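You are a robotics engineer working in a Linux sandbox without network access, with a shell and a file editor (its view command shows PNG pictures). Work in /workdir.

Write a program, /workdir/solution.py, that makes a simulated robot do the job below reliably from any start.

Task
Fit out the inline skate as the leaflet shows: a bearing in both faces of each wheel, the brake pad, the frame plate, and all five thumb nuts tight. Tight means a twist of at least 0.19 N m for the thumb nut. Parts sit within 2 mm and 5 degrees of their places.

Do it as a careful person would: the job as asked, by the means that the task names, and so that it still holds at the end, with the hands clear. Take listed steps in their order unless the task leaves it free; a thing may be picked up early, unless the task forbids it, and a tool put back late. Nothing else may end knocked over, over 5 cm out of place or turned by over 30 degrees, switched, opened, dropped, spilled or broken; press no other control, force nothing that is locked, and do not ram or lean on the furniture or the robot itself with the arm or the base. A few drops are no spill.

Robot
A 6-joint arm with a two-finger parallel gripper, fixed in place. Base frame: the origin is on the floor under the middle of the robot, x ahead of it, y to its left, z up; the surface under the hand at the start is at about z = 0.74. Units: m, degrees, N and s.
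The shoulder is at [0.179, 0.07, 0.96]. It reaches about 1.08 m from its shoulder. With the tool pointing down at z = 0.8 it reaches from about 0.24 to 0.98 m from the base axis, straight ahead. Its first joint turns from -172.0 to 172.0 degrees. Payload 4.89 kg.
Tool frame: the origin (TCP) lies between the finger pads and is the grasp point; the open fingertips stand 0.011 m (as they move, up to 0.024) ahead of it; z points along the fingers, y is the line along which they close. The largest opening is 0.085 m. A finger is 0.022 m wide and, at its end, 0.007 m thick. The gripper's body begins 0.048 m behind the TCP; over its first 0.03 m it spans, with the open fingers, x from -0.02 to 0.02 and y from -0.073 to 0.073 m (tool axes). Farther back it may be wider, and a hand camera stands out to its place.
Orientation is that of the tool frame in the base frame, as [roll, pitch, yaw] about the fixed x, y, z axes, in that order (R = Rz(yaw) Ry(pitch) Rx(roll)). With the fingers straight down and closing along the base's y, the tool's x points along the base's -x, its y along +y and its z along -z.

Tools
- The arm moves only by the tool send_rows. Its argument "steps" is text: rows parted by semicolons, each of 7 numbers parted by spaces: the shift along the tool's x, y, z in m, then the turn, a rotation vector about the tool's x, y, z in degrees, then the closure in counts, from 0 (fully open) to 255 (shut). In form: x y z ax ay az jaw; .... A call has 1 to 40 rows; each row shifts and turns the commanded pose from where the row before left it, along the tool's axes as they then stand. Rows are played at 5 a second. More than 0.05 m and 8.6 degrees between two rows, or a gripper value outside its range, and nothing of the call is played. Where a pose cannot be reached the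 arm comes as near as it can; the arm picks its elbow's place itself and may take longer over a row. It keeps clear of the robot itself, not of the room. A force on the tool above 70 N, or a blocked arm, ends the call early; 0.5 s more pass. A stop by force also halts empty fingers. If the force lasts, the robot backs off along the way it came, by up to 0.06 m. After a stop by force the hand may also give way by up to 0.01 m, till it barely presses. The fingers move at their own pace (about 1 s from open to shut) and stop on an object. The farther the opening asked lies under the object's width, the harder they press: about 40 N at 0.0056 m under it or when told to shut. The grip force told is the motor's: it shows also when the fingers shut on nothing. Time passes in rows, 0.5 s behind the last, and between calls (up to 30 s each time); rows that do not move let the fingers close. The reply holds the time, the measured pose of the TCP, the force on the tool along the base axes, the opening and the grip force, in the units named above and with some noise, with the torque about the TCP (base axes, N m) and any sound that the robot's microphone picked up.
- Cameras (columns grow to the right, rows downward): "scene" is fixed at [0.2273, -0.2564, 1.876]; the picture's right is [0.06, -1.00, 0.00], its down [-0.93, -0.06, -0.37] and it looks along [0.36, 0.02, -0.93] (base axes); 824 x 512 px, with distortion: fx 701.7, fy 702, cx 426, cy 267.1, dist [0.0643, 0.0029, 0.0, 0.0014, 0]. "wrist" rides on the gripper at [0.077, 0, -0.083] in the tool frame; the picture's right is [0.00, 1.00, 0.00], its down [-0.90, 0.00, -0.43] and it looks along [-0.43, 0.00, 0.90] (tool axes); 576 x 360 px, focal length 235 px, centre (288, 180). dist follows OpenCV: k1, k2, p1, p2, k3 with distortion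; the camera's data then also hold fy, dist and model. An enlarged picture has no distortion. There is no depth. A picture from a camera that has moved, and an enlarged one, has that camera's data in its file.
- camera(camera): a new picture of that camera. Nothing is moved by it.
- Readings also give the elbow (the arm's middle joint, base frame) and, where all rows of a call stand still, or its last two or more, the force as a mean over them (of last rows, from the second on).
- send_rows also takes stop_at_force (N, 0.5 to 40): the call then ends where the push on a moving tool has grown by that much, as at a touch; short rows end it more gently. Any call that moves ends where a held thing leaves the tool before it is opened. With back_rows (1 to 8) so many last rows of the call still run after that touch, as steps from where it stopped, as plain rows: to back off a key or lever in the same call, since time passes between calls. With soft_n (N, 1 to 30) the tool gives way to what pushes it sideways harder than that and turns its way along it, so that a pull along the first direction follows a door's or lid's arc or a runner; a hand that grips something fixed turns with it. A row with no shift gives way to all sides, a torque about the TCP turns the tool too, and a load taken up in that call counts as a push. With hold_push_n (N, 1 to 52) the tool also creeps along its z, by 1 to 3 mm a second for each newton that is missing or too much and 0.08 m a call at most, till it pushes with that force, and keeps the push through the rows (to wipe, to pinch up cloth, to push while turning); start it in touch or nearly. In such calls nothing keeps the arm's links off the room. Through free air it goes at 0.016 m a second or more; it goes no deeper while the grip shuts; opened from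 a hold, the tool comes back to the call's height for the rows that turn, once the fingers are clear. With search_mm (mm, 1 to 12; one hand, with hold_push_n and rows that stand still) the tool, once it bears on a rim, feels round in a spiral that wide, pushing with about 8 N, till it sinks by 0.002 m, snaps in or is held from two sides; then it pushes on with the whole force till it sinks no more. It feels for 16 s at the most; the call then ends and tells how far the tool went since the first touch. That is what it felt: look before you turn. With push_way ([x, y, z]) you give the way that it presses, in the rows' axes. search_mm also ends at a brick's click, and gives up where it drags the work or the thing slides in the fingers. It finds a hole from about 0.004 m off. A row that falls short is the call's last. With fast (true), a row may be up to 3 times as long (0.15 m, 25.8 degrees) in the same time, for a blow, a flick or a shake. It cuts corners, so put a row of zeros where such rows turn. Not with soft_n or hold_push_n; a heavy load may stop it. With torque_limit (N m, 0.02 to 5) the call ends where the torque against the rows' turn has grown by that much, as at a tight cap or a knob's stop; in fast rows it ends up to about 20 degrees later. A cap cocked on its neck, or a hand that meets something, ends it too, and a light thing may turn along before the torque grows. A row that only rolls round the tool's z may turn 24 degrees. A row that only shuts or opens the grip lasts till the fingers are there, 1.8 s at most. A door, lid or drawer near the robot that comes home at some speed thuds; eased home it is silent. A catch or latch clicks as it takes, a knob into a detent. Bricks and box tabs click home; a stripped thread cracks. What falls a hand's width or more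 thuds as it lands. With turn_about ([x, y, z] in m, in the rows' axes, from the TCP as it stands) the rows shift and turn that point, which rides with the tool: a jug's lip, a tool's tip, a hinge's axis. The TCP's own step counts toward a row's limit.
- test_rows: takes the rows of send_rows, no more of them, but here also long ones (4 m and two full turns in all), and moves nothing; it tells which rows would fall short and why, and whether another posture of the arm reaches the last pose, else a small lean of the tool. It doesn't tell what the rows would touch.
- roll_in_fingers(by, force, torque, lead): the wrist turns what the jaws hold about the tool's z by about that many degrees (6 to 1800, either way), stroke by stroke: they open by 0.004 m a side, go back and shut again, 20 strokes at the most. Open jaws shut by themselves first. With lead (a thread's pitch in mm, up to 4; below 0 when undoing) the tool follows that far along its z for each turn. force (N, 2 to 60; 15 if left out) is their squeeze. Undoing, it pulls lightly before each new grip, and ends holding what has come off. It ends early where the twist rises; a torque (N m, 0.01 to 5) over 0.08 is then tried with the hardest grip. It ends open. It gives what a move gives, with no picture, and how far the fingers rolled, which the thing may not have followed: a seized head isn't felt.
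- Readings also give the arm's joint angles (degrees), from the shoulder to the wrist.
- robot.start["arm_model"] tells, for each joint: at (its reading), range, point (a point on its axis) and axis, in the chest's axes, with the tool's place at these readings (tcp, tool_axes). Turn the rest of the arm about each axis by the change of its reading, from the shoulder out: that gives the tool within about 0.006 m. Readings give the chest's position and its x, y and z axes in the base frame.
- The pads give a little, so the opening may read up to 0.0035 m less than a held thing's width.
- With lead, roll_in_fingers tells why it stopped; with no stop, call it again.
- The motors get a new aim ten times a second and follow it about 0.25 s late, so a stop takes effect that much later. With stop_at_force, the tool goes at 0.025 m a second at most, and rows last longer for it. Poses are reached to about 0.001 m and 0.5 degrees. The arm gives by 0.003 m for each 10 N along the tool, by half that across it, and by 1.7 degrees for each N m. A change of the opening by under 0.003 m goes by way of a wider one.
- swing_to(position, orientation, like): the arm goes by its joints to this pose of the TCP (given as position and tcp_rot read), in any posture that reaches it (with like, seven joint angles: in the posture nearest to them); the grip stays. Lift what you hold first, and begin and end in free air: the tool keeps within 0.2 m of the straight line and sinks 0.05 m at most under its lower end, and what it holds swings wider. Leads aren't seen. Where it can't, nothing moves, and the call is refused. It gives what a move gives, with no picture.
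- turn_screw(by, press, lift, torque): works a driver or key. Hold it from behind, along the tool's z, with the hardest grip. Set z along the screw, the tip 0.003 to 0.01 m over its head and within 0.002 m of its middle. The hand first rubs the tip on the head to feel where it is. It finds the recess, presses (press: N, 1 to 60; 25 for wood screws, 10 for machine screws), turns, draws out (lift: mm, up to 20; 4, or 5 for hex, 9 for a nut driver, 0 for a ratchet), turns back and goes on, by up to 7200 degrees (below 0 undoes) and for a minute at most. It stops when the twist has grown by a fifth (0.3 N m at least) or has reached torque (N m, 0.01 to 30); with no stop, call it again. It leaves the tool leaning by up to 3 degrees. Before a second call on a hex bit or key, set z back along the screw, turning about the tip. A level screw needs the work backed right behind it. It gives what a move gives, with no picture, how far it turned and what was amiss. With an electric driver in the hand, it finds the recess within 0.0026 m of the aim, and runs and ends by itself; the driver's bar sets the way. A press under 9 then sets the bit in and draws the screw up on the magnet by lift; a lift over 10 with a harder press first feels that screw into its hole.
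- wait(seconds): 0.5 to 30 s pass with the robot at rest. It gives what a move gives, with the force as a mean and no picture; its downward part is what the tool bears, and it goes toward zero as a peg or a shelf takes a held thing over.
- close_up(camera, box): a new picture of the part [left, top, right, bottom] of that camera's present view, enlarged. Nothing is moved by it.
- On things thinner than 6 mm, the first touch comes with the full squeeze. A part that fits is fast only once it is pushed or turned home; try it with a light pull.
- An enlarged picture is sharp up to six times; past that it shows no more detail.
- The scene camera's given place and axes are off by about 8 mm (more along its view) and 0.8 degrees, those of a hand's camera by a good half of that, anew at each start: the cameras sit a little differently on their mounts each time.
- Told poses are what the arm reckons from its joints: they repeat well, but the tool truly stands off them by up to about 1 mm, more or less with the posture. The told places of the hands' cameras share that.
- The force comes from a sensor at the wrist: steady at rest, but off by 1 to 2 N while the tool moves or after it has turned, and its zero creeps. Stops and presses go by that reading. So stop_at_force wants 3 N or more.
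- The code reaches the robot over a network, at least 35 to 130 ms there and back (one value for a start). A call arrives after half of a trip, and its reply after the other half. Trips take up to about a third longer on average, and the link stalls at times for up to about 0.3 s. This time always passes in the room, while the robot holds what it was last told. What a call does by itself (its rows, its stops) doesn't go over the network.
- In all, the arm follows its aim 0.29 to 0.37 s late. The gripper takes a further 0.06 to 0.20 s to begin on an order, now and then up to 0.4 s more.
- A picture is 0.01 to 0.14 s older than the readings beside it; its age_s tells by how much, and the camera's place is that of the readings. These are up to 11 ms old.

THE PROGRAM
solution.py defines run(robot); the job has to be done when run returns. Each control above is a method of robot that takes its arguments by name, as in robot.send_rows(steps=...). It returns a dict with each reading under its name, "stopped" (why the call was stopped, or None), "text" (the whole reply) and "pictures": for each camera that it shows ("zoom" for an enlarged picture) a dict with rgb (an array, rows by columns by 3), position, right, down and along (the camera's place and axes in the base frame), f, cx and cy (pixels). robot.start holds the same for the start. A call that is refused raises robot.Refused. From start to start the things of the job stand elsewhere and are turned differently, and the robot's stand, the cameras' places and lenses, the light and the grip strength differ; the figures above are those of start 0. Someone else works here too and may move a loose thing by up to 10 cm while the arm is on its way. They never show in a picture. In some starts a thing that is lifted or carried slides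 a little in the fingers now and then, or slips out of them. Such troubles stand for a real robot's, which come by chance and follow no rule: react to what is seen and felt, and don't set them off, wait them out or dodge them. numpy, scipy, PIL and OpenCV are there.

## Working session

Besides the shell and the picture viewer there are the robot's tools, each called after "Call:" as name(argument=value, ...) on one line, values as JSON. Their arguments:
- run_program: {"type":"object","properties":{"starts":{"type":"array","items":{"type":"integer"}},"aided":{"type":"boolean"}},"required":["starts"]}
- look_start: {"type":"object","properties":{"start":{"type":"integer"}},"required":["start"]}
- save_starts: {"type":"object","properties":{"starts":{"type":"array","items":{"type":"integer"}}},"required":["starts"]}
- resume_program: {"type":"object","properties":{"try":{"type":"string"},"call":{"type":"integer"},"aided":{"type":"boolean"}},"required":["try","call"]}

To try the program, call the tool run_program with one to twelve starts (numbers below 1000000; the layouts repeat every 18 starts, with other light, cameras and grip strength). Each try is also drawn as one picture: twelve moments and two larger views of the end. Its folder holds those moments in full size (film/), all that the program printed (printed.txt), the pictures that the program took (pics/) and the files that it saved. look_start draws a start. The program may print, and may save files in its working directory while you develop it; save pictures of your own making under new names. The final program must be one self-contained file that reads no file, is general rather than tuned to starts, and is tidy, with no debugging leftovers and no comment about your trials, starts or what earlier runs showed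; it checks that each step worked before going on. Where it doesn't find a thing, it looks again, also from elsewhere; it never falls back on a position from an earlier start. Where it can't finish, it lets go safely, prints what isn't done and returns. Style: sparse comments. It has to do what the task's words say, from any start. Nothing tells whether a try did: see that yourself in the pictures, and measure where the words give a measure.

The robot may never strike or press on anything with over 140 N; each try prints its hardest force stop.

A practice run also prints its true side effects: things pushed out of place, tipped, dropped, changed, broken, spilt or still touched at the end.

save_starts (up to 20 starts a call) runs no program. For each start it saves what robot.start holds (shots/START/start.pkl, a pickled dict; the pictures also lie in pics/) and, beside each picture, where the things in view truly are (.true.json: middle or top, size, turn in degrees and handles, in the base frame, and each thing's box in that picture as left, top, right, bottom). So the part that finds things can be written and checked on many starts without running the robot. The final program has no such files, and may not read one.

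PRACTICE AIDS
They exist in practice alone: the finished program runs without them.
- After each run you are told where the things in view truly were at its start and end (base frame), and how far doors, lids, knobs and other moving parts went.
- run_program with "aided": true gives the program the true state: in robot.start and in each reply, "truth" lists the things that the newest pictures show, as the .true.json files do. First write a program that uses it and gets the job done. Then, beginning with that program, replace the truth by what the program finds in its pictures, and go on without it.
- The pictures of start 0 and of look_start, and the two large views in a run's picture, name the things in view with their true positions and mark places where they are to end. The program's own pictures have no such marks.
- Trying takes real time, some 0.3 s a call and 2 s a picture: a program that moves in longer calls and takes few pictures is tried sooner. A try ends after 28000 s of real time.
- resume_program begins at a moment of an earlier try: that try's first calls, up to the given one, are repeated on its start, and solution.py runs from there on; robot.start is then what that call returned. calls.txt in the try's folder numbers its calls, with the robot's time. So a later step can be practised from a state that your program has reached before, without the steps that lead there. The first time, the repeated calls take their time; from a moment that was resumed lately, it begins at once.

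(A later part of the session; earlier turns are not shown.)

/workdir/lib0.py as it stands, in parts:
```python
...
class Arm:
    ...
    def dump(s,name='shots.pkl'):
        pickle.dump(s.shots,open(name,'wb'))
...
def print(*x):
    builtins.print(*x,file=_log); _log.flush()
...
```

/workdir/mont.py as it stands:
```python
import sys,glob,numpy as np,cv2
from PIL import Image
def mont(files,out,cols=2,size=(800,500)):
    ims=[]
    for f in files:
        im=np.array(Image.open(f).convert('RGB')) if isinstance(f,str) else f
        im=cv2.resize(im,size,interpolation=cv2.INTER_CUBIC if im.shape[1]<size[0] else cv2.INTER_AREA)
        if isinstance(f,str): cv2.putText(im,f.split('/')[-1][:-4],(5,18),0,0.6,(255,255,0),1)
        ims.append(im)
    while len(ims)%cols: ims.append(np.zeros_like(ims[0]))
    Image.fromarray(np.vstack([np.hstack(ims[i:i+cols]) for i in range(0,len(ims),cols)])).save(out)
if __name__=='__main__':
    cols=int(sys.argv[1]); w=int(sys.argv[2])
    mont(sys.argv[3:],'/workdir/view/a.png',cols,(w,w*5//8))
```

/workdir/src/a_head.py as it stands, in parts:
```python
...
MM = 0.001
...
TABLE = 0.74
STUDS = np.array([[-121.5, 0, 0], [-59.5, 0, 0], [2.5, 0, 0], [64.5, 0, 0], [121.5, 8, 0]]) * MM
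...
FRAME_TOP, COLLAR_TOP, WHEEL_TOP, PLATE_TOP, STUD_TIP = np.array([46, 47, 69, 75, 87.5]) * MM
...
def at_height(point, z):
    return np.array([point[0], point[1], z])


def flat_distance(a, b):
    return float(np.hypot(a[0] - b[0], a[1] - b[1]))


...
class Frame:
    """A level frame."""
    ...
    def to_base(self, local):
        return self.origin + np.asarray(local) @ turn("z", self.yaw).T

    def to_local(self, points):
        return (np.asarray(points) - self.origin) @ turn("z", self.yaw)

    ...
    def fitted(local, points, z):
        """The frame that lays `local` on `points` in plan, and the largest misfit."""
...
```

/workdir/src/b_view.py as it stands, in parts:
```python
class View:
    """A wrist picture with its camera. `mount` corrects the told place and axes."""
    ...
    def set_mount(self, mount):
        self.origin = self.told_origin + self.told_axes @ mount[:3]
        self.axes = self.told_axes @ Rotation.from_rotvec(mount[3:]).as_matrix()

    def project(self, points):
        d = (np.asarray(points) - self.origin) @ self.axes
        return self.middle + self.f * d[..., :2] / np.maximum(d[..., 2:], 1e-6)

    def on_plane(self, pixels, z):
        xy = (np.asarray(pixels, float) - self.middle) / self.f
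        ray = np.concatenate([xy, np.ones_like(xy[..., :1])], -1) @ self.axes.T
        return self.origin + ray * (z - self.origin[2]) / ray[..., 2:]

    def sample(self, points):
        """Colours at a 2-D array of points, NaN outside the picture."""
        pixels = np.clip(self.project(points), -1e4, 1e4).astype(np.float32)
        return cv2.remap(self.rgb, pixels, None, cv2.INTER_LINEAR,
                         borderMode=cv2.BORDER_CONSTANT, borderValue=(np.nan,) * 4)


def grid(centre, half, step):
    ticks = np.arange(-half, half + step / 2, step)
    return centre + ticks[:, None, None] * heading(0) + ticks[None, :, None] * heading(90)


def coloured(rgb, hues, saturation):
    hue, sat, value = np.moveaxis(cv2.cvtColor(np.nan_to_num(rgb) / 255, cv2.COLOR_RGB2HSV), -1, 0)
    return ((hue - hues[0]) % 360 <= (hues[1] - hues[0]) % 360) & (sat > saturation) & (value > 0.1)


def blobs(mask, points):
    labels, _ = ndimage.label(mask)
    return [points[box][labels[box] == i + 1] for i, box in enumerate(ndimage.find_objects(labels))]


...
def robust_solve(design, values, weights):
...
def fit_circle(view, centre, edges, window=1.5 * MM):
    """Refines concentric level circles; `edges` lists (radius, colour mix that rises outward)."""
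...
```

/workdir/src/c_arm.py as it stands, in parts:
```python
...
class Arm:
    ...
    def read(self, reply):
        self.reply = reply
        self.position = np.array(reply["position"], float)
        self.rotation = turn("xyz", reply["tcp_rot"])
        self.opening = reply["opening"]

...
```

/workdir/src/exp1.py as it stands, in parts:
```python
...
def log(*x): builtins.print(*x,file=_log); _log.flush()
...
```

View /workdir/view/b.png

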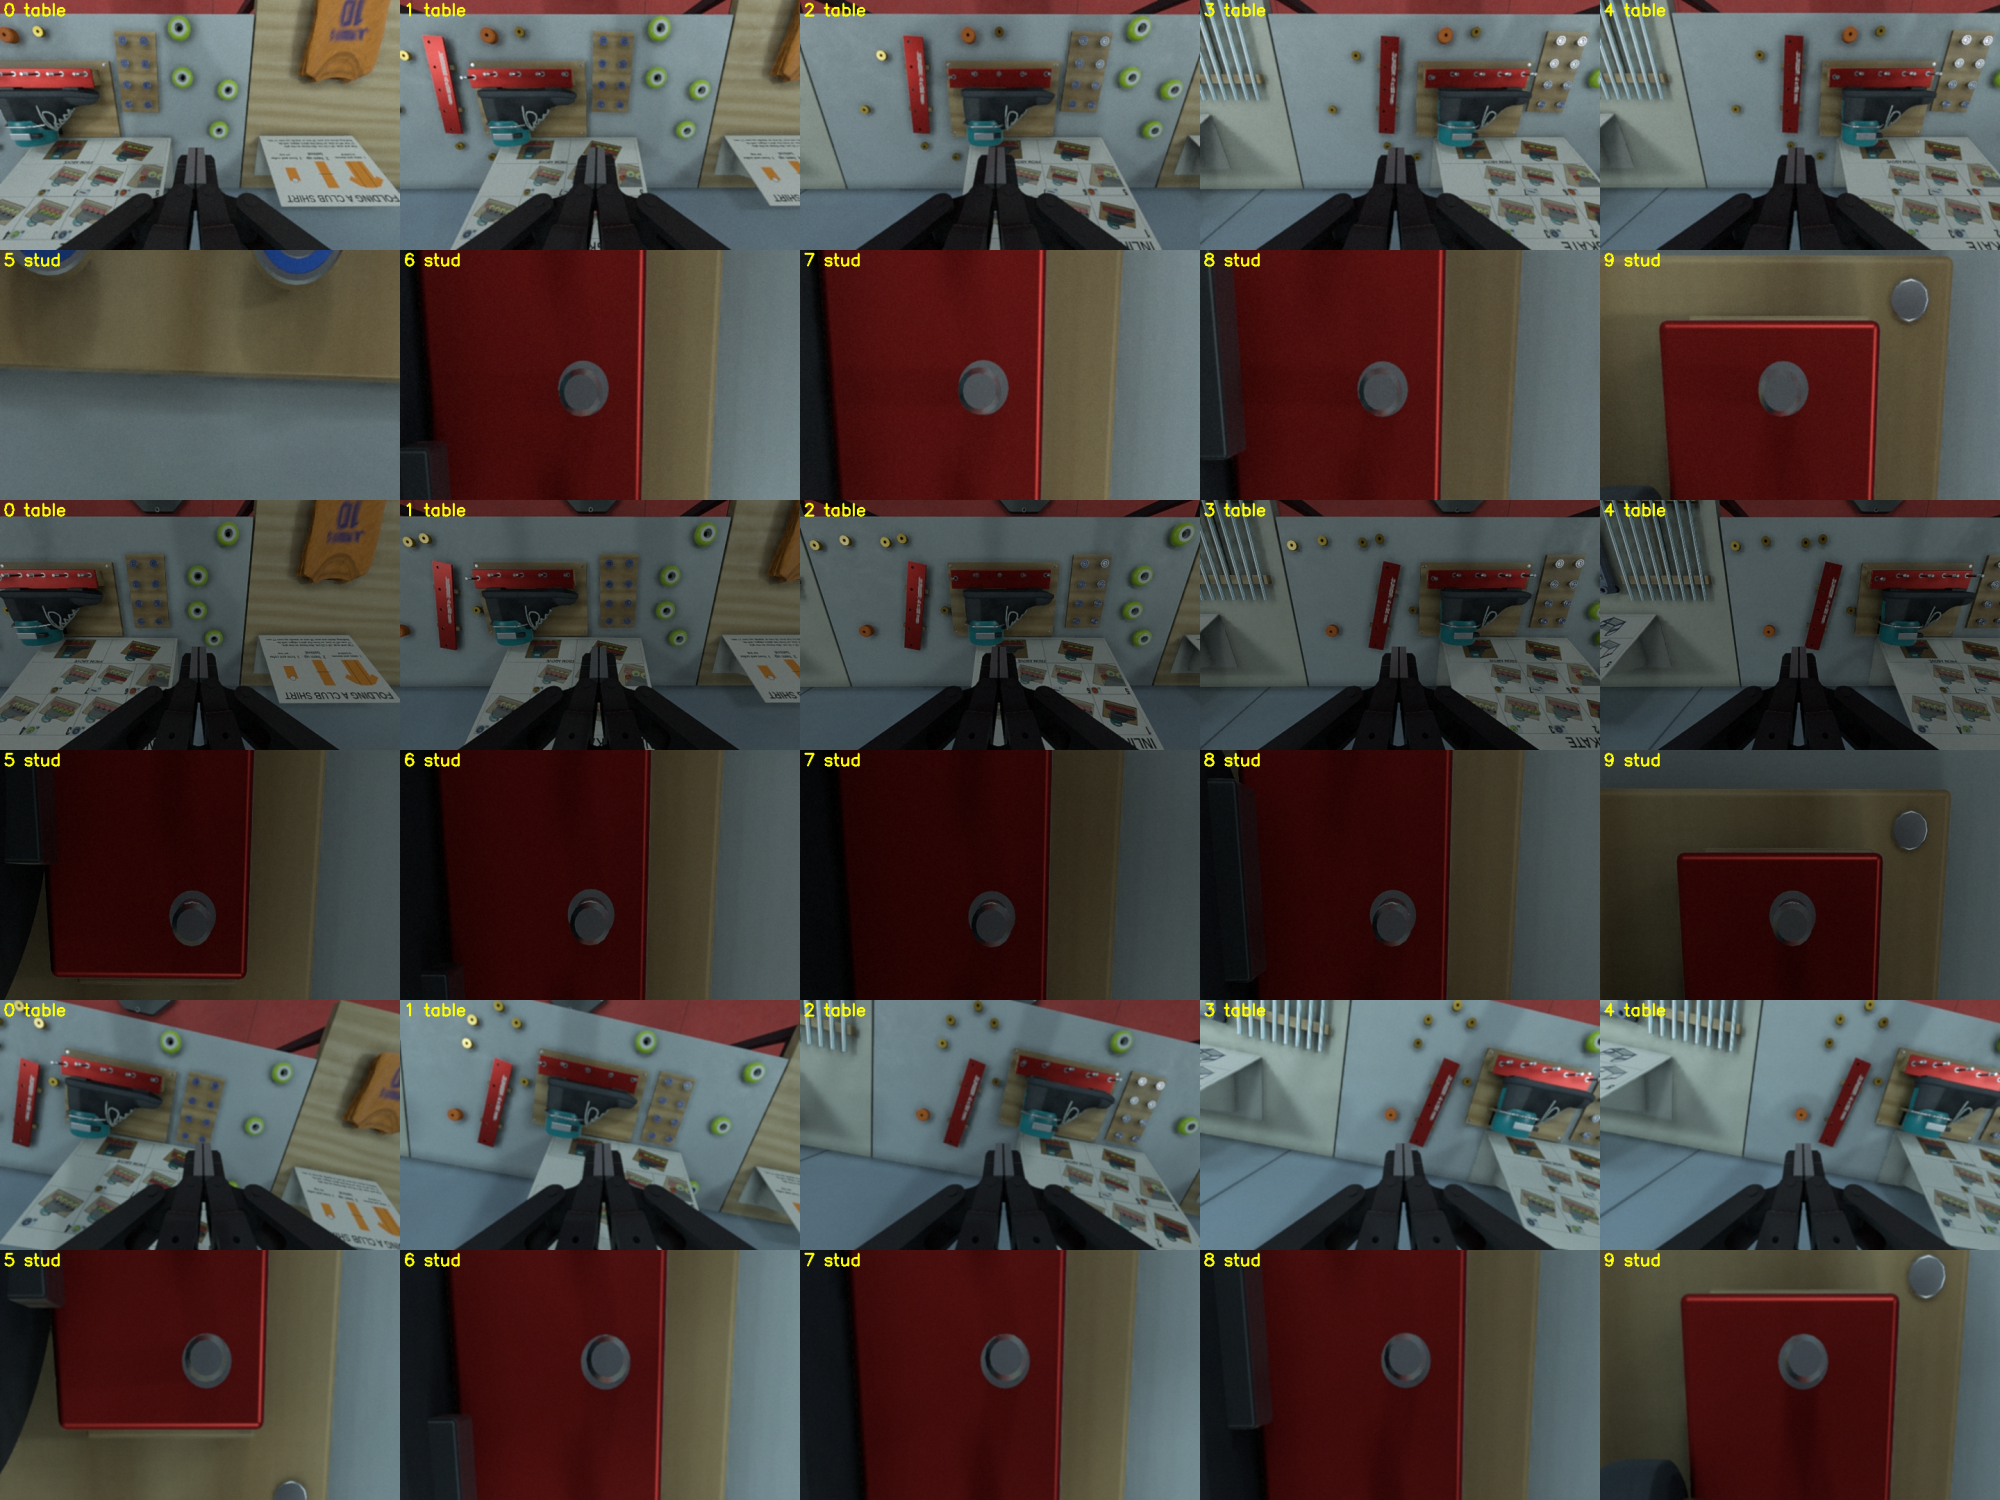

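View /workdir/view/a.png

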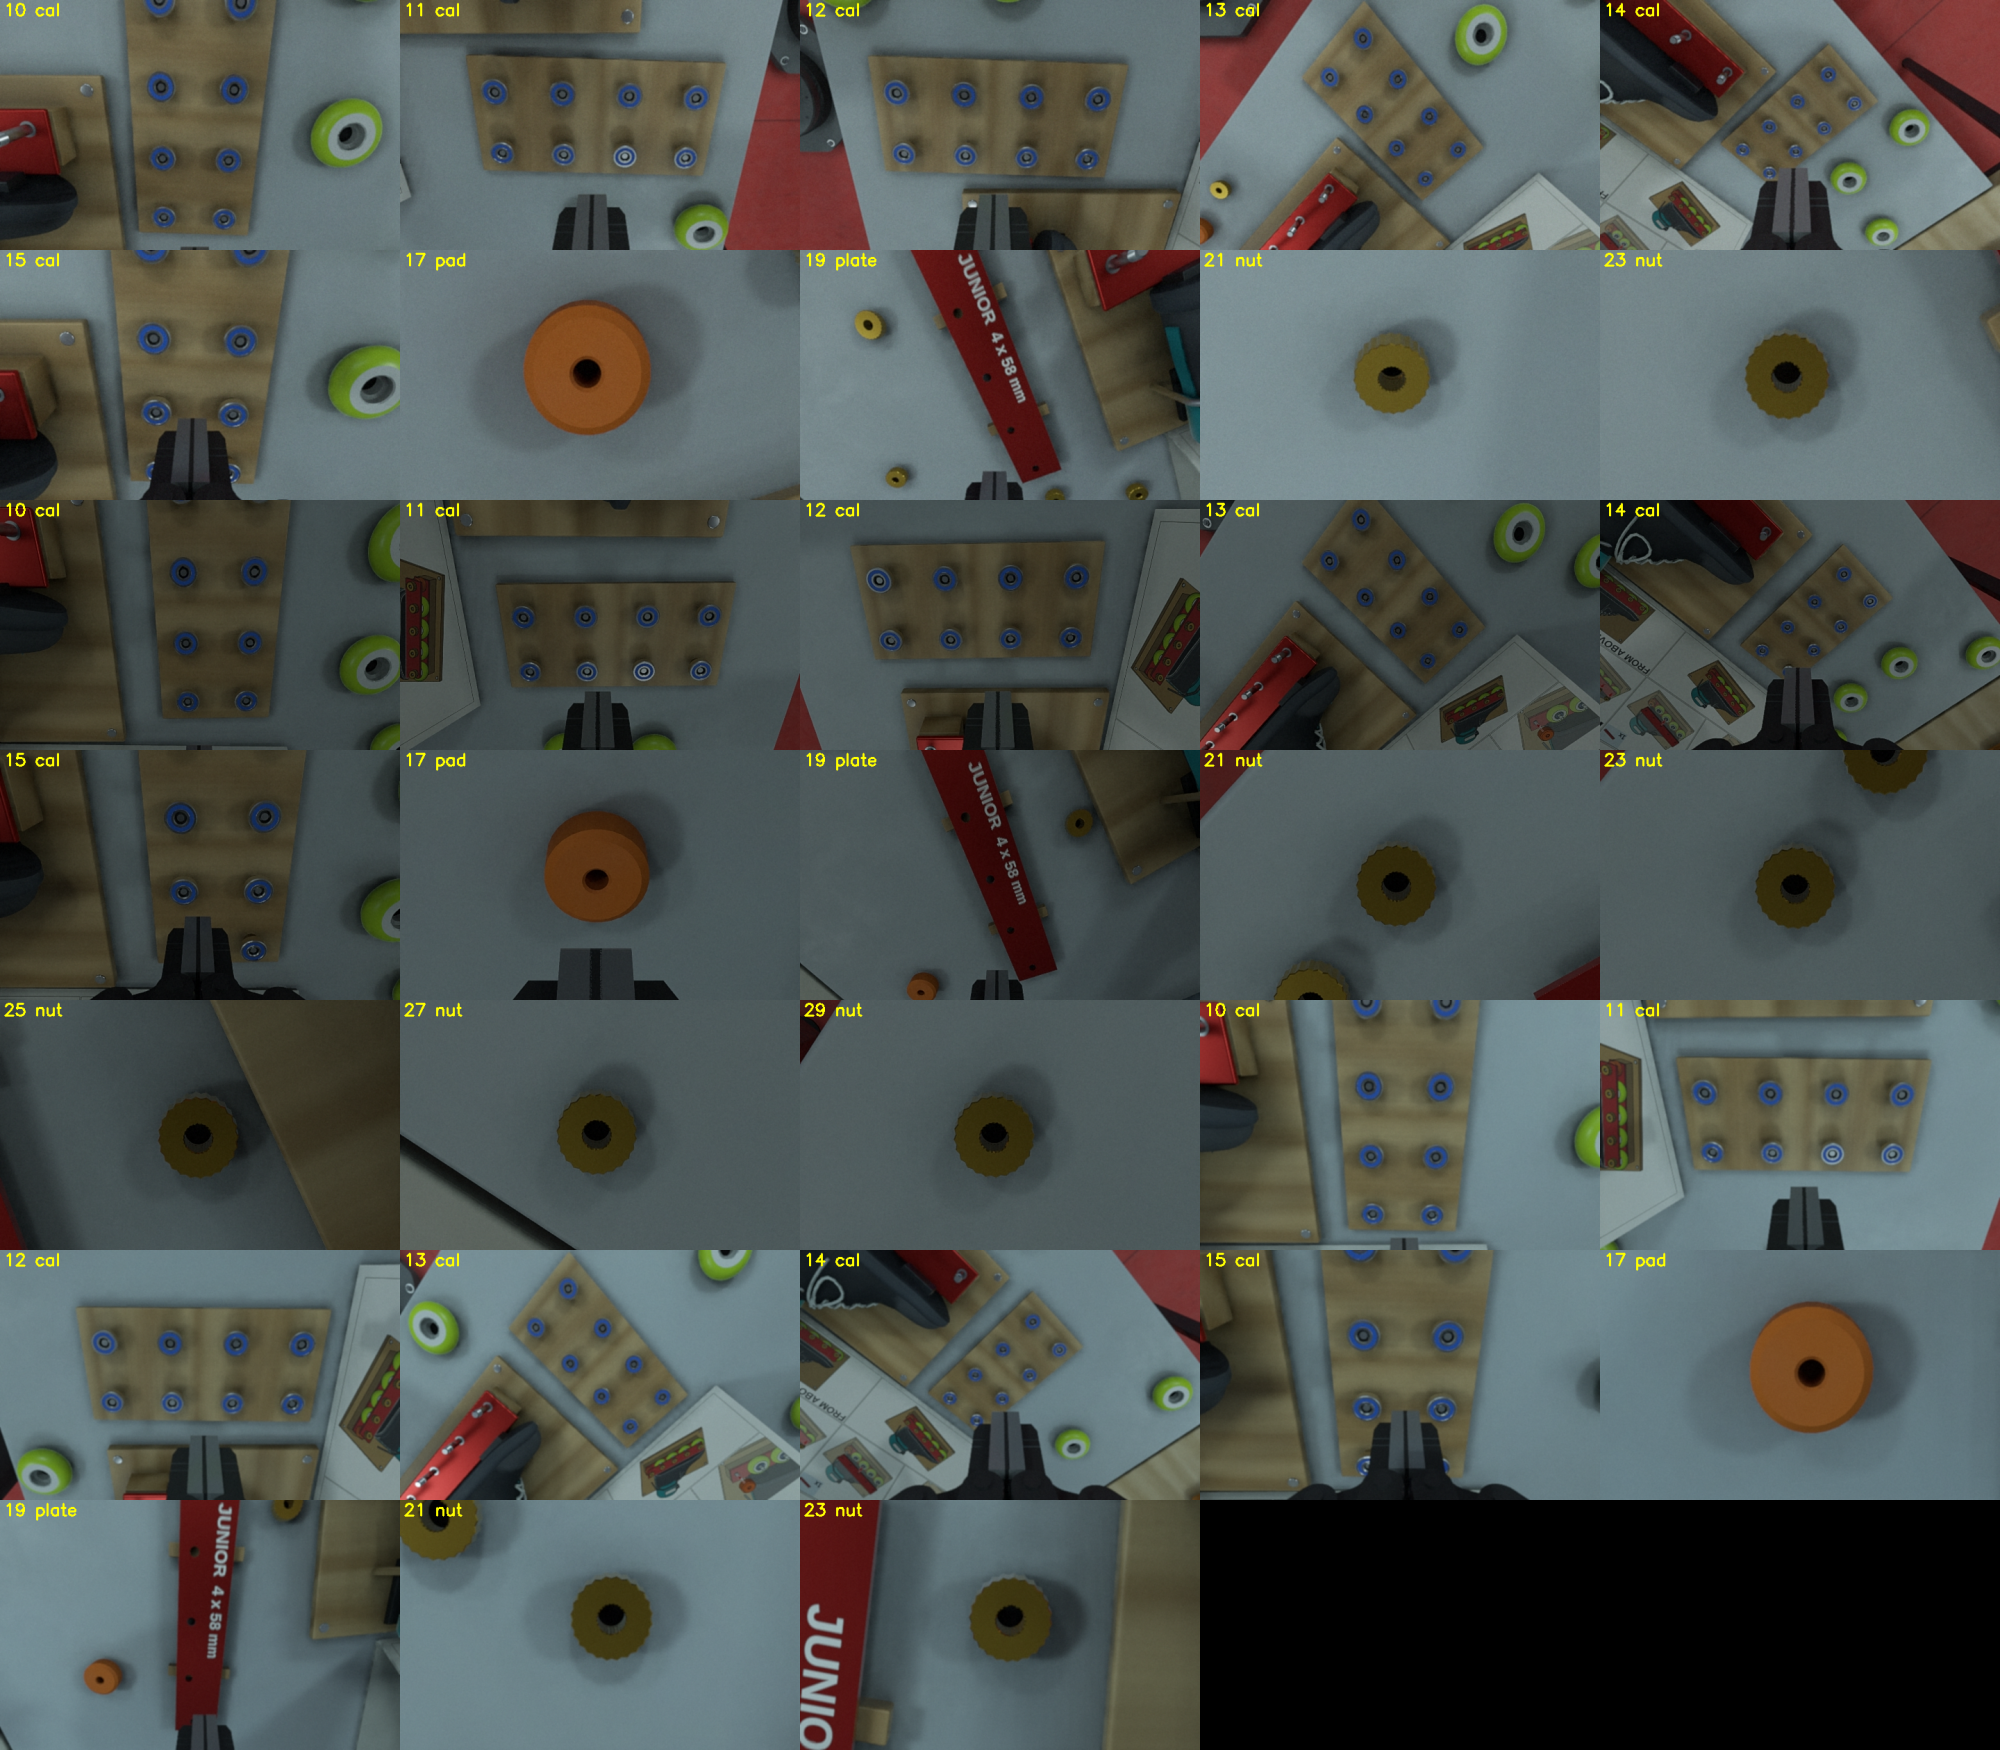

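```bash
cd /workdir; cat > ld.py <<'E'
import pickle,sys,glob,numpy as np,warnings
for f in ('a_head','b_view','c_arm'): exec(open(f'/workdir/src/{f}.py').read())
from mont import mont
np.set_printoptions(precision=2,suppress=True,linewidth=200)
def load(r,tag=None,mount=np.zeros(6)):
    out=[]
    for s in pickle.load(open(f'/workdir/runs/{r}/shots.pkl','rb')):
        if tag is None or s[0] in tag.split(','):
            v=View(s[1],mount); v.tag,v.p,v.R,v.target=s[0],s[2],s[3],s[4]; out.append(v)
    return out
E
cat > t8.py <<'E'
from ld import *
BLUE=(-1,0,1); EDG=[(6.05*MM,BLUE),(9*MM,(1,0,-1))]
def rings(v,z,centre):
    G=grid(at_height(centre,z),.16,MM)
    m=ndimage.binary_fill_holes(ndimage.binary_closing(coloured(v.sample(G),(205,245),.42),iterations=2))
    out=[]
    for b in blobs(m,G):
        if 120<len(b)<400:
            c=fit_circle(v,b.mean(0),EDG)
            if c and c.spread<.2*MM and abs(c.scale-1)<.1: out.append(c)
    return out
M={}
for r in ('016_start4','016_start8','016_start17'):
    V=load(r,'cal'); z=TABLE+.024
    obs=[];P=[]
    for i,v in enumerate(V):
        C=rings(v,z,v.target); print(len(C),np.array([c.scale for c in C]),np.array([c.spread*1e3 for c in C]))
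        for c in C:
            d=[flat_distance(c.centre,p) for p in P]
            if not d or min(d)>.025: P.append(c.centre); j=len(P)-1
            else: j=int(np.argmin(d))
            obs.append((i,j,v.project(c.centre)))
    I,J=np.array([o[:2] for o in obs]).T; U=np.array([o[2] for o in obs])
    def res(x):
        Q=np.zeros((len(I),2))
        for i,v in enumerate(V):
            v.set_mount(x); Q[I==i]=v.on_plane(U[I==i],z)[:,:2]
        mean=np.array([Q[J==j].mean(0) for j in J])
        return (Q-mean).ravel()/MM
    s=least_squares(res,np.zeros(6),loss='soft_l1',f_scale=.2,x_scale=1e-3)
    print(r,len(P),len(obs),np.sqrt(np.mean(s.fun**2)),s.x[:3]*1e3,np.degrees(s.x[3:]))
    cov=np.linalg.inv(s.jac.T@s.jac)*.01; print(np.sqrt(np.diag(cov))*1e3)
    rr=s.fun.reshape(-1,2)
    print(np.array([rr[I==i].mean(0) for i in range(len(V))]).T)
    M[r]=s.x
    pts=[]
    for v in load(r,'stud',s.x):
        G=grid(at_height(v.target,TABLE+COLLAR_TOP),.03,.00025)
        red=coloured(v.sample(G),(346,14),.55)
        B=[b for b in blobs(ndimage.binary_opening(ndimage.binary_fill_holes(red)&~red,iterations=3),G) if len(b)>800]
        if not B: continue
        c=fit_circle(v,B[0].mean(0),[(6*MM,(1,-1.5,0))]); pts.append(c.centre)
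        print('   ',c.centre*1e3,round(c.scale,3),round(c.spread*1e3,3),(c.centre-v.origin)[:2]*1e3)
    f,e=Frame.fitted(STUDS[-len(pts):],pts,TABLE); print(f,e*1e3); print(f.to_local(pts)[:,:2].T*1e3)
    M[r]=(s.x,f)
pickle.dump({k:(m,f.origin,f.yaw) for k,(m,f) in M.items()},open('cal016.pkl','wb'))
E
python3 t8.py
```

```text
6 [1.02 1.02 1.02 1.03 1.03 1.03] [0.12 0.1  0.14 0.15 0.17 0.18]
5 [1.02 1.02 1.02 1.02 1.02] [0.14 0.12 0.13 0.16 0.2 ]
8 [1.02 1.02 1.02 1.03 1.02 1.02 1.02 1.02] [0.18 0.2  0.18 0.11 0.18 0.13 0.19 0.16]
1 [1.02] [0.18]
0 [] []
4 [1.03 1.03 1.03 1.02] [0.09 0.13 0.19 0.19]
016_start4 8 24 0.06991806164306708 [ 3.21 -0.52  4.94] [ 0.09 -0.01  0.27]
[0.26 0.22 0.28 0.93 1.07 1.08]
[[-0.03 -0.01  0.04 -0.11   nan  0.01]
 [ 0.05  0.04  0.02 -0.25   nan -0.1 ]]
    [699.57 -49.5  787.  ] 0.951 0.021 [3.29 2.83]
    [ 699.67 -111.69  787.  ] 0.95 0.02 [4.54 2.36]
    [ 699.75 -173.86  787.  ] 0.951 0.022 [2.96 1.78]
    [ 707.54 -230.61  787.  ] 0.951 0.025 [3.56 3.12]
Frame(origin=array([ 0.7 , -0.11,  0.74]), yaw=-89.99827965236587) 0.22632520485885213
[[-59.67   2.52  64.7  121.45]
 [ -0.06   0.03   0.11   7.91]]
6 [0.98 0.98 0.97 0.98 0.97 0.97] [0.06 0.08 0.13 0.11 0.16 0.16]
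5 [0.97 0.97 0.97 0.97 0.97] [0.16 0.14 0.16 0.13 0.15]
7 [0.98 0.97 0.98 0.97 0.97 0.97 0.97] [0.18 0.11 0.15 0.07 0.14 0.15 0.13]
5 [0.99 0.99 0.99 0.99 0.99] [0.13 0.15 0.15 0.2  0.2 ]
0 [] []
5 [0.97 0.96 0.96 0.96 0.96] [0.08 0.12 0.18 0.17 0.19]
016_start8 8 28 0.047984592574813745 [-0.29 -2.45 -7.73] [-0.27  0.56 -0.28]
[0.22 0.12 0.23 0.48 0.9  0.96]
[[-0.02  0.04  0.03  0.     nan -0.05]
 [-0.02  0.04 -0.04  0.02   nan  0.02]]
    [599.67 -35.94 787.  ] 0.989 0.277 [0.45 9.68]
    [599.65 -97.97 787.  ] 0.99 0.288 [ 0.89 10.15]
    [ 599.7  -160.31  787.  ] 0.945 0.029 [0.1  9.05]
    [ 599.76 -222.21  787.  ] 0.958 0.09 [ 0.9  10.74]
    [ 607.75 -279.46  787.  ] 0.947 0.032 [-0.05  9.35]
Frame(origin=array([ 0.6 , -0.16,  0.74]), yaw=-89.97744618051009) 0.2811479260133759
[[-121.74  -59.7     2.63   64.53  121.78]
 [   0.01   -0.03   -0.01    0.03    8.  ]]
5 [1.   1.   0.99 1.   0.99] [0.15 0.16 0.11 0.2  0.16]
7 [1.   1.   1.   1.   0.99 0.99 1.  ] [0.12 0.11 0.18 0.13 0.16 0.16 0.19]
8 [1. 1. 1. 1. 1. 1. 1. 1.] [0.17 0.17 0.18 0.18 0.15 0.19 0.16 0.13]
0 [] []
0 [] []
4 [0.99 0.99 0.99 0.99] [0.1  0.11 0.09 0.12]
016_start17 8 24 0.055384852972571445 [-2.47  1.5  -1.8 ] [-0.09 -0.06  0.26]
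[0.27 0.3  0.32 1.23 1.07 1.14]
[[ 0.01 -0.02 -0.02   nan   nan  0.06]
 [-0.02 -0.02  0.02   nan   nan  0.02]]
    [ 680.97 -167.87  787.  ] 0.958 0.02 [-1.57 -1.55]
    [ 637.15 -211.83  787.  ] 0.957 0.022 [-3.22  0.21]
    [ 593.16 -255.8   787.  ] 0.957 0.019 [-3.11 -1.08]
    [ 549.47 -299.55  787.  ] 0.957 0.016 [-1.77 -1.81]
    [ 515.19 -345.53  787.  ] 0.957 0.021 [-3.36 -0.1 ]
Frame(origin=array([ 0.6 , -0.25,  0.74]), yaw=-134.91970056017527) 0.21712365171691778
[[-121.56  -59.49    2.71   64.54  121.31]
 [   0.03    0.04   -0.06   -0.1     8.09]]/workdir/t8.py:34: RuntimeWarning: Mean of empty slice.
  print(np.array([rr[I==i].mean(0) for i in range(len(V))]).T)
numpy/_core/_methods.py:136: RuntimeWarning: invalid value encountered in divide
  ret = um.true_divide(
```

```bash
cd /workdir; cat > t9.py <<'E'
from ld import *
warnings.simplefilter('ignore')
cal=pickle.load(open('cal016.pkl','rb'))
import matplotlib; matplotlib.use('Agg'); import matplotlib.pyplot as plt
fig,ax=plt.subplots(3,2,figsize=(20,15))
for k,(r,(m,o,y)) in enumerate(cal.items()):
    F=Frame(o,y); V=load(r,'table,cal,platew,padw',m)
    for v in V:
        if v.f<240:
            mk=np.zeros(v.rgb.shape[:2],np.uint8); cv2.fillPoly(mk,[np.array([[258,196],[318,196],[335,262],[400,268],[540,360],[36,360],[176,268],[241,262]])],1); v.rgb[mk>0]=np.nan
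    V=[v for v in V if v.tag=='table'][:4]
    u=np.arange(-.6,.6,.002); w=np.arange(-.2,.45,.002)
    U,W=np.meshgrid(u,w)
    Z=np.arange(0,.33,.004); C=[]
    for z in Z:
        G=F.to_base(np.stack([U,W,U*0+z],-1))
        S=np.array([np.log(v.sample(G).sum(-1)+20) for v in V])
        S=np.array([s-cv2.blur(s,(9,9)) for s in np.nan_to_num(S,nan=5)])+S*0
        n=np.isfinite(S).sum(0)
        mean=np.nanmean(S,0); var=np.nanvar(S,0)*n/np.maximum(n-1,1)
        sc=(cv2.blur(np.nan_to_num(mean**2)*(n>2),(9,9)))/(cv2.blur(np.nan_to_num(var,nan=1),(9,9))+2e-3)
        C.append(sc)
    C=np.array(C); H=Z[C.argmax(0)]; H[C.max(0)<2.0]=np.nan
    im=ax[k,0].imshow(H*1e3,extent=(-600,600,-200,450),origin='lower',cmap='turbo',vmin=0,vmax=320); plt.colorbar(im); ax[k,0].grid()
    ax[k,1].imshow(np.nan_to_num(V[2].sample(F.to_base(np.stack([U,W,U*0+.005],-1)))).astype(np.uint8),extent=(-600,600,-200,450),origin='lower'); ax[k,1].grid(alpha=.3)
    sel=(W>.23)&(abs(U+.05)<.15)&np.isfinite(H)&(H>.03)
    A=np.c_[np.ones(sel.sum()),H[sel],U[sel]]; s,sp=robust_solve(A,W[sel],np.ones(sel.sum())); print(r,s,sp)
    sel=(W>.04)&(W<.19)&(abs(U)<.15)&np.isfinite(H); print(np.percentile(H[sel],[50,80,90,95,99]))
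plt.tight_layout(); plt.savefig('view/a.png',dpi=90)
E
python3 t9.py
```

```text
Traceback (most recent call last):
  File "/workdir/t9.py", line 4, in <module>
    import matplotlib; matplotlib.use('Agg'); import matplotlib.pyplot as plt
    ^^^^^^^^^^^^^^^^^
ModuleNotFoundError: No module named 'matplotlib'
```

View /workdir/view/a.png

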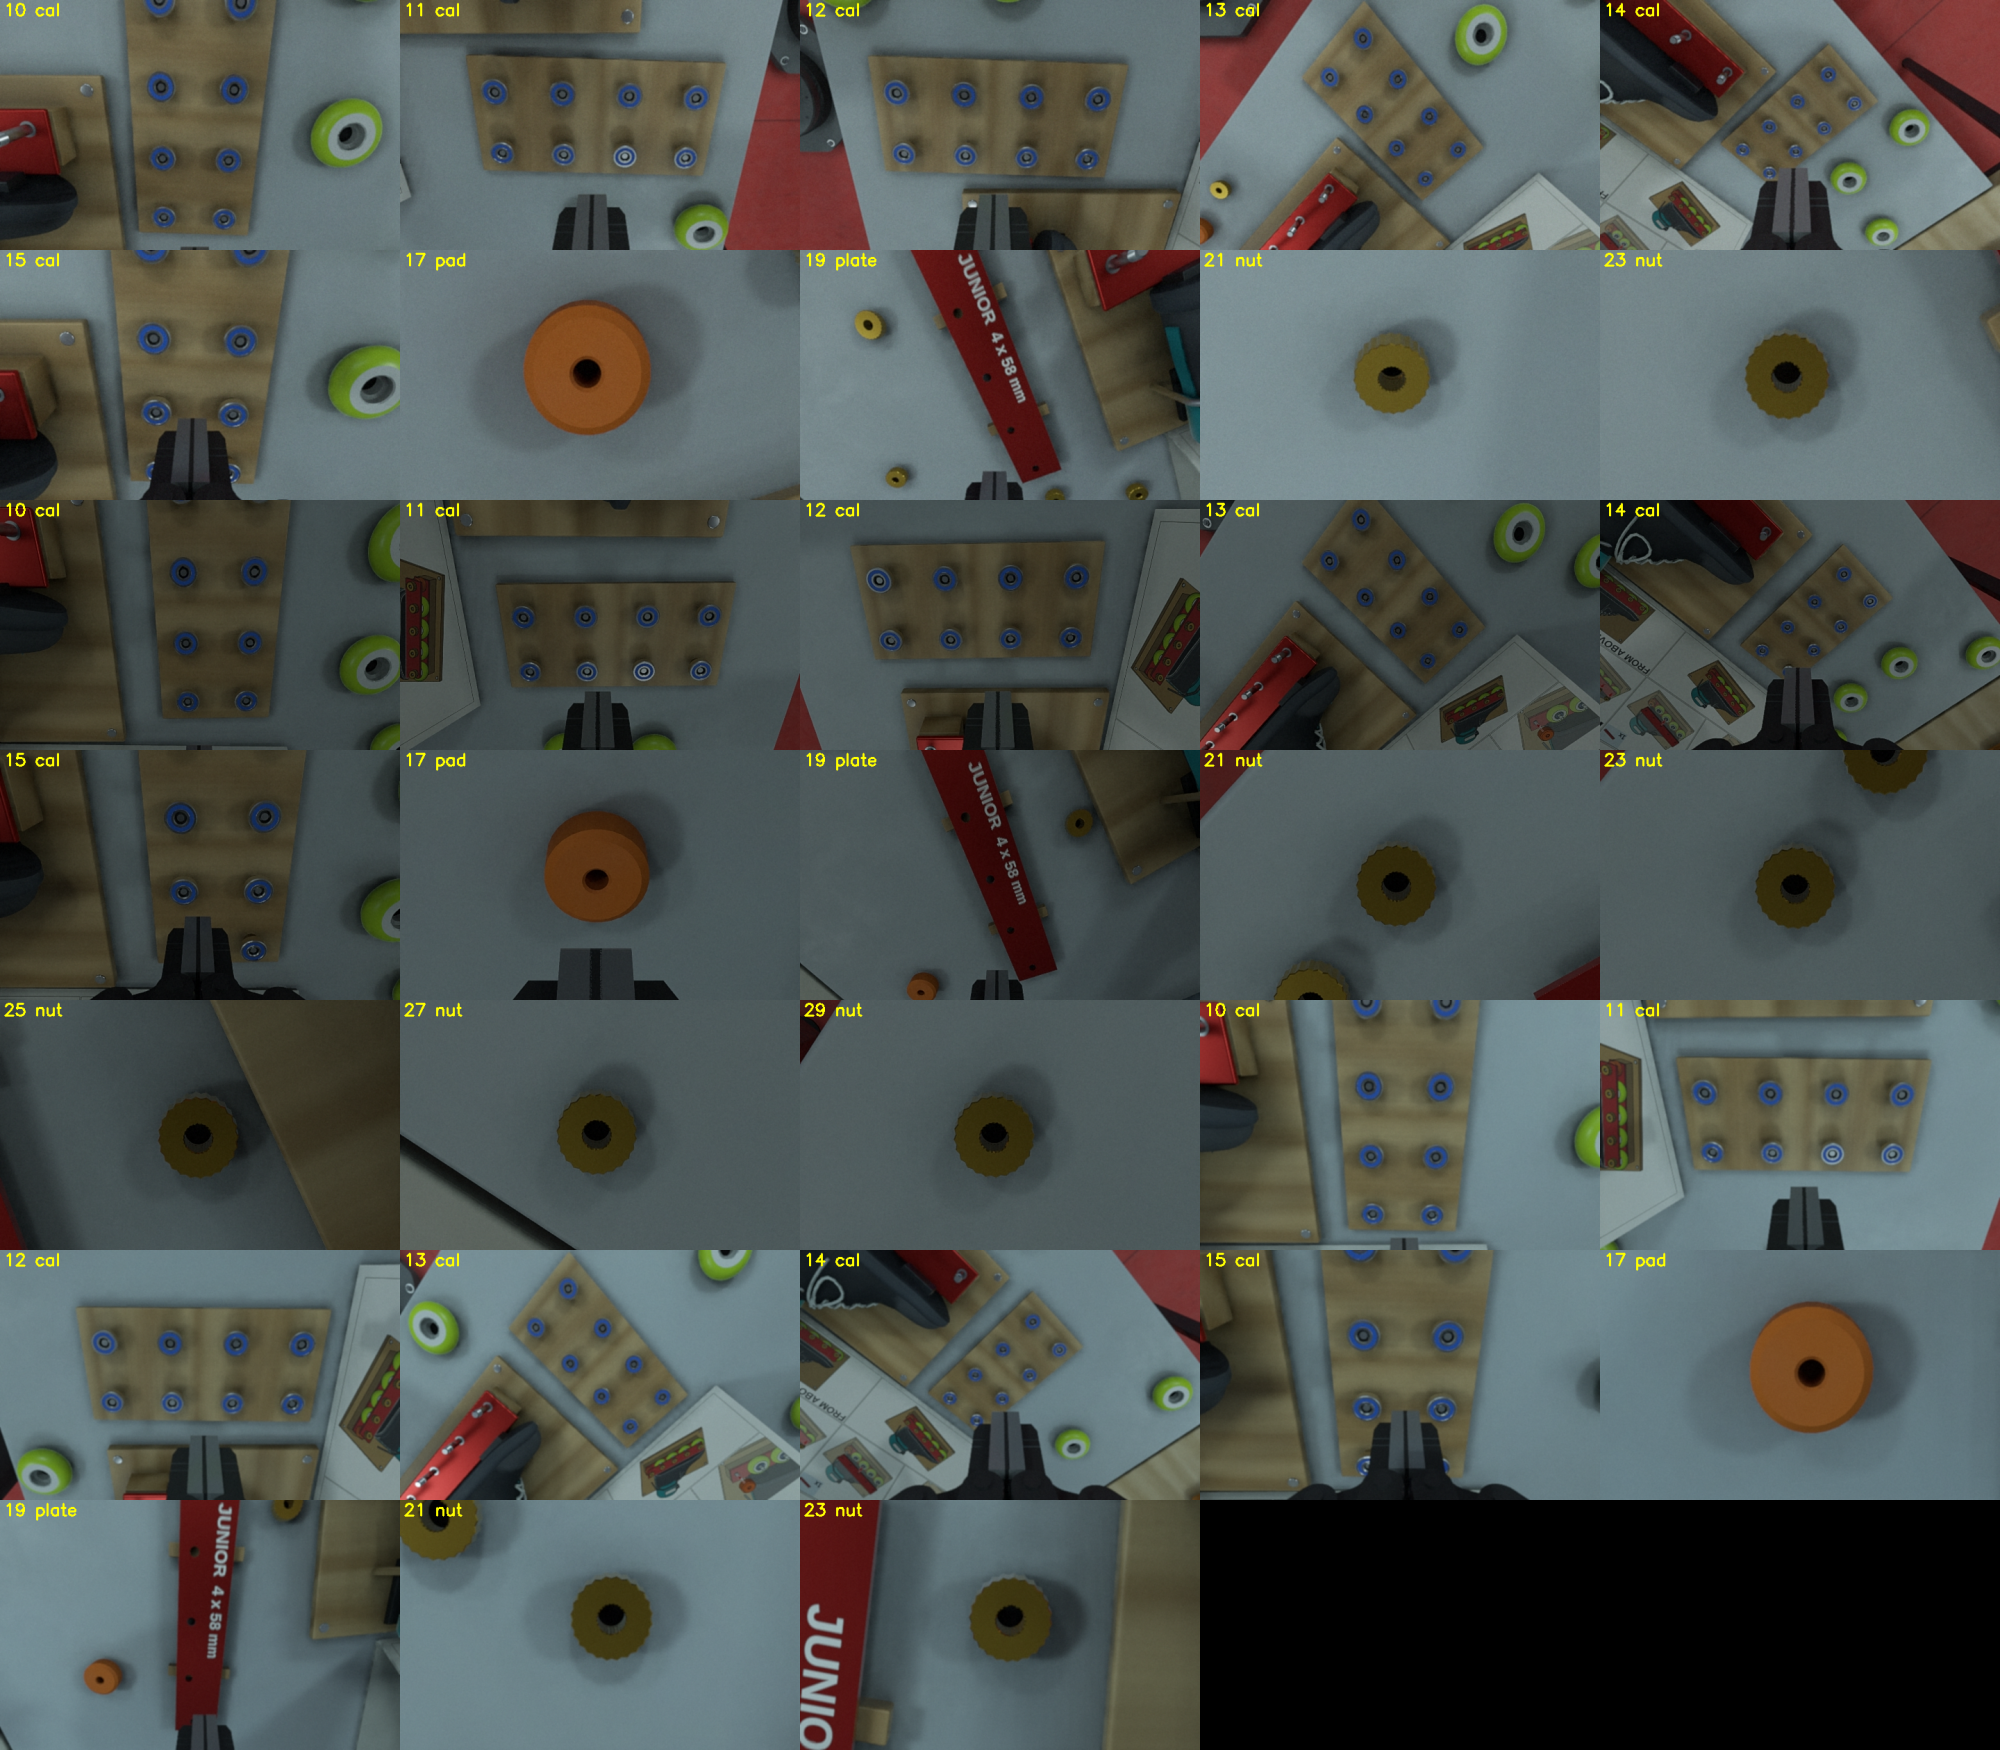

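```bash
cd /workdir; python3 - <<'E'
s=open('t9.py').read()
s=s.replace("import matplotlib; matplotlib.use('Agg'); import matplotlib.pyplot as plt\n","").replace("fig,ax=plt.subplots(3,2,figsize=(20,15))","ims=[]")
import re
a=s.index("    im=ax[k,0]"); b=s.index("    sel=(W>.23)")
s=s[:a]+"""    h=cv2.applyColorMap(np.nan_to_num(H/.32*255).astype(np.uint8),cv2.COLORMAP_TURBO)[...,::-1]*np.isfinite(H)[...,None]
    o=np.nan_to_num(V[2].sample(F.to_base(np.stack([U,W,U*0+.005],-1))))*1.3
    for im in (h,o):
        im=np.clip(im,0,255).astype(np.uint8); im[::50,::3]=255; im[::3,::50]=255; ims.append(np.ascontiguousarray(im[::-1]))
"""+s[b:]
s=s.replace("plt.tight_layout(); plt.savefig('view/a.png',dpi=90)","mont(ims,'view/a.png',2,(900,488))")
open('t9.py','w').write(s)
E
python3 t9.py
```

```text
016_start4 [ 0.22  0.28 -0.03] 0.009707215905462611
[0.08 0.09 0.1  0.1  0.13]
016_start8 [ 0.25 -0.02 -0.03] 0.011224519140334578
[0.08 0.1  0.1  0.11 0.14]
016_start17 [0.21 0.48 0.03] 0.0058719035793170634
[0.09 0.1  0.1  0.1  0.1 ]
```

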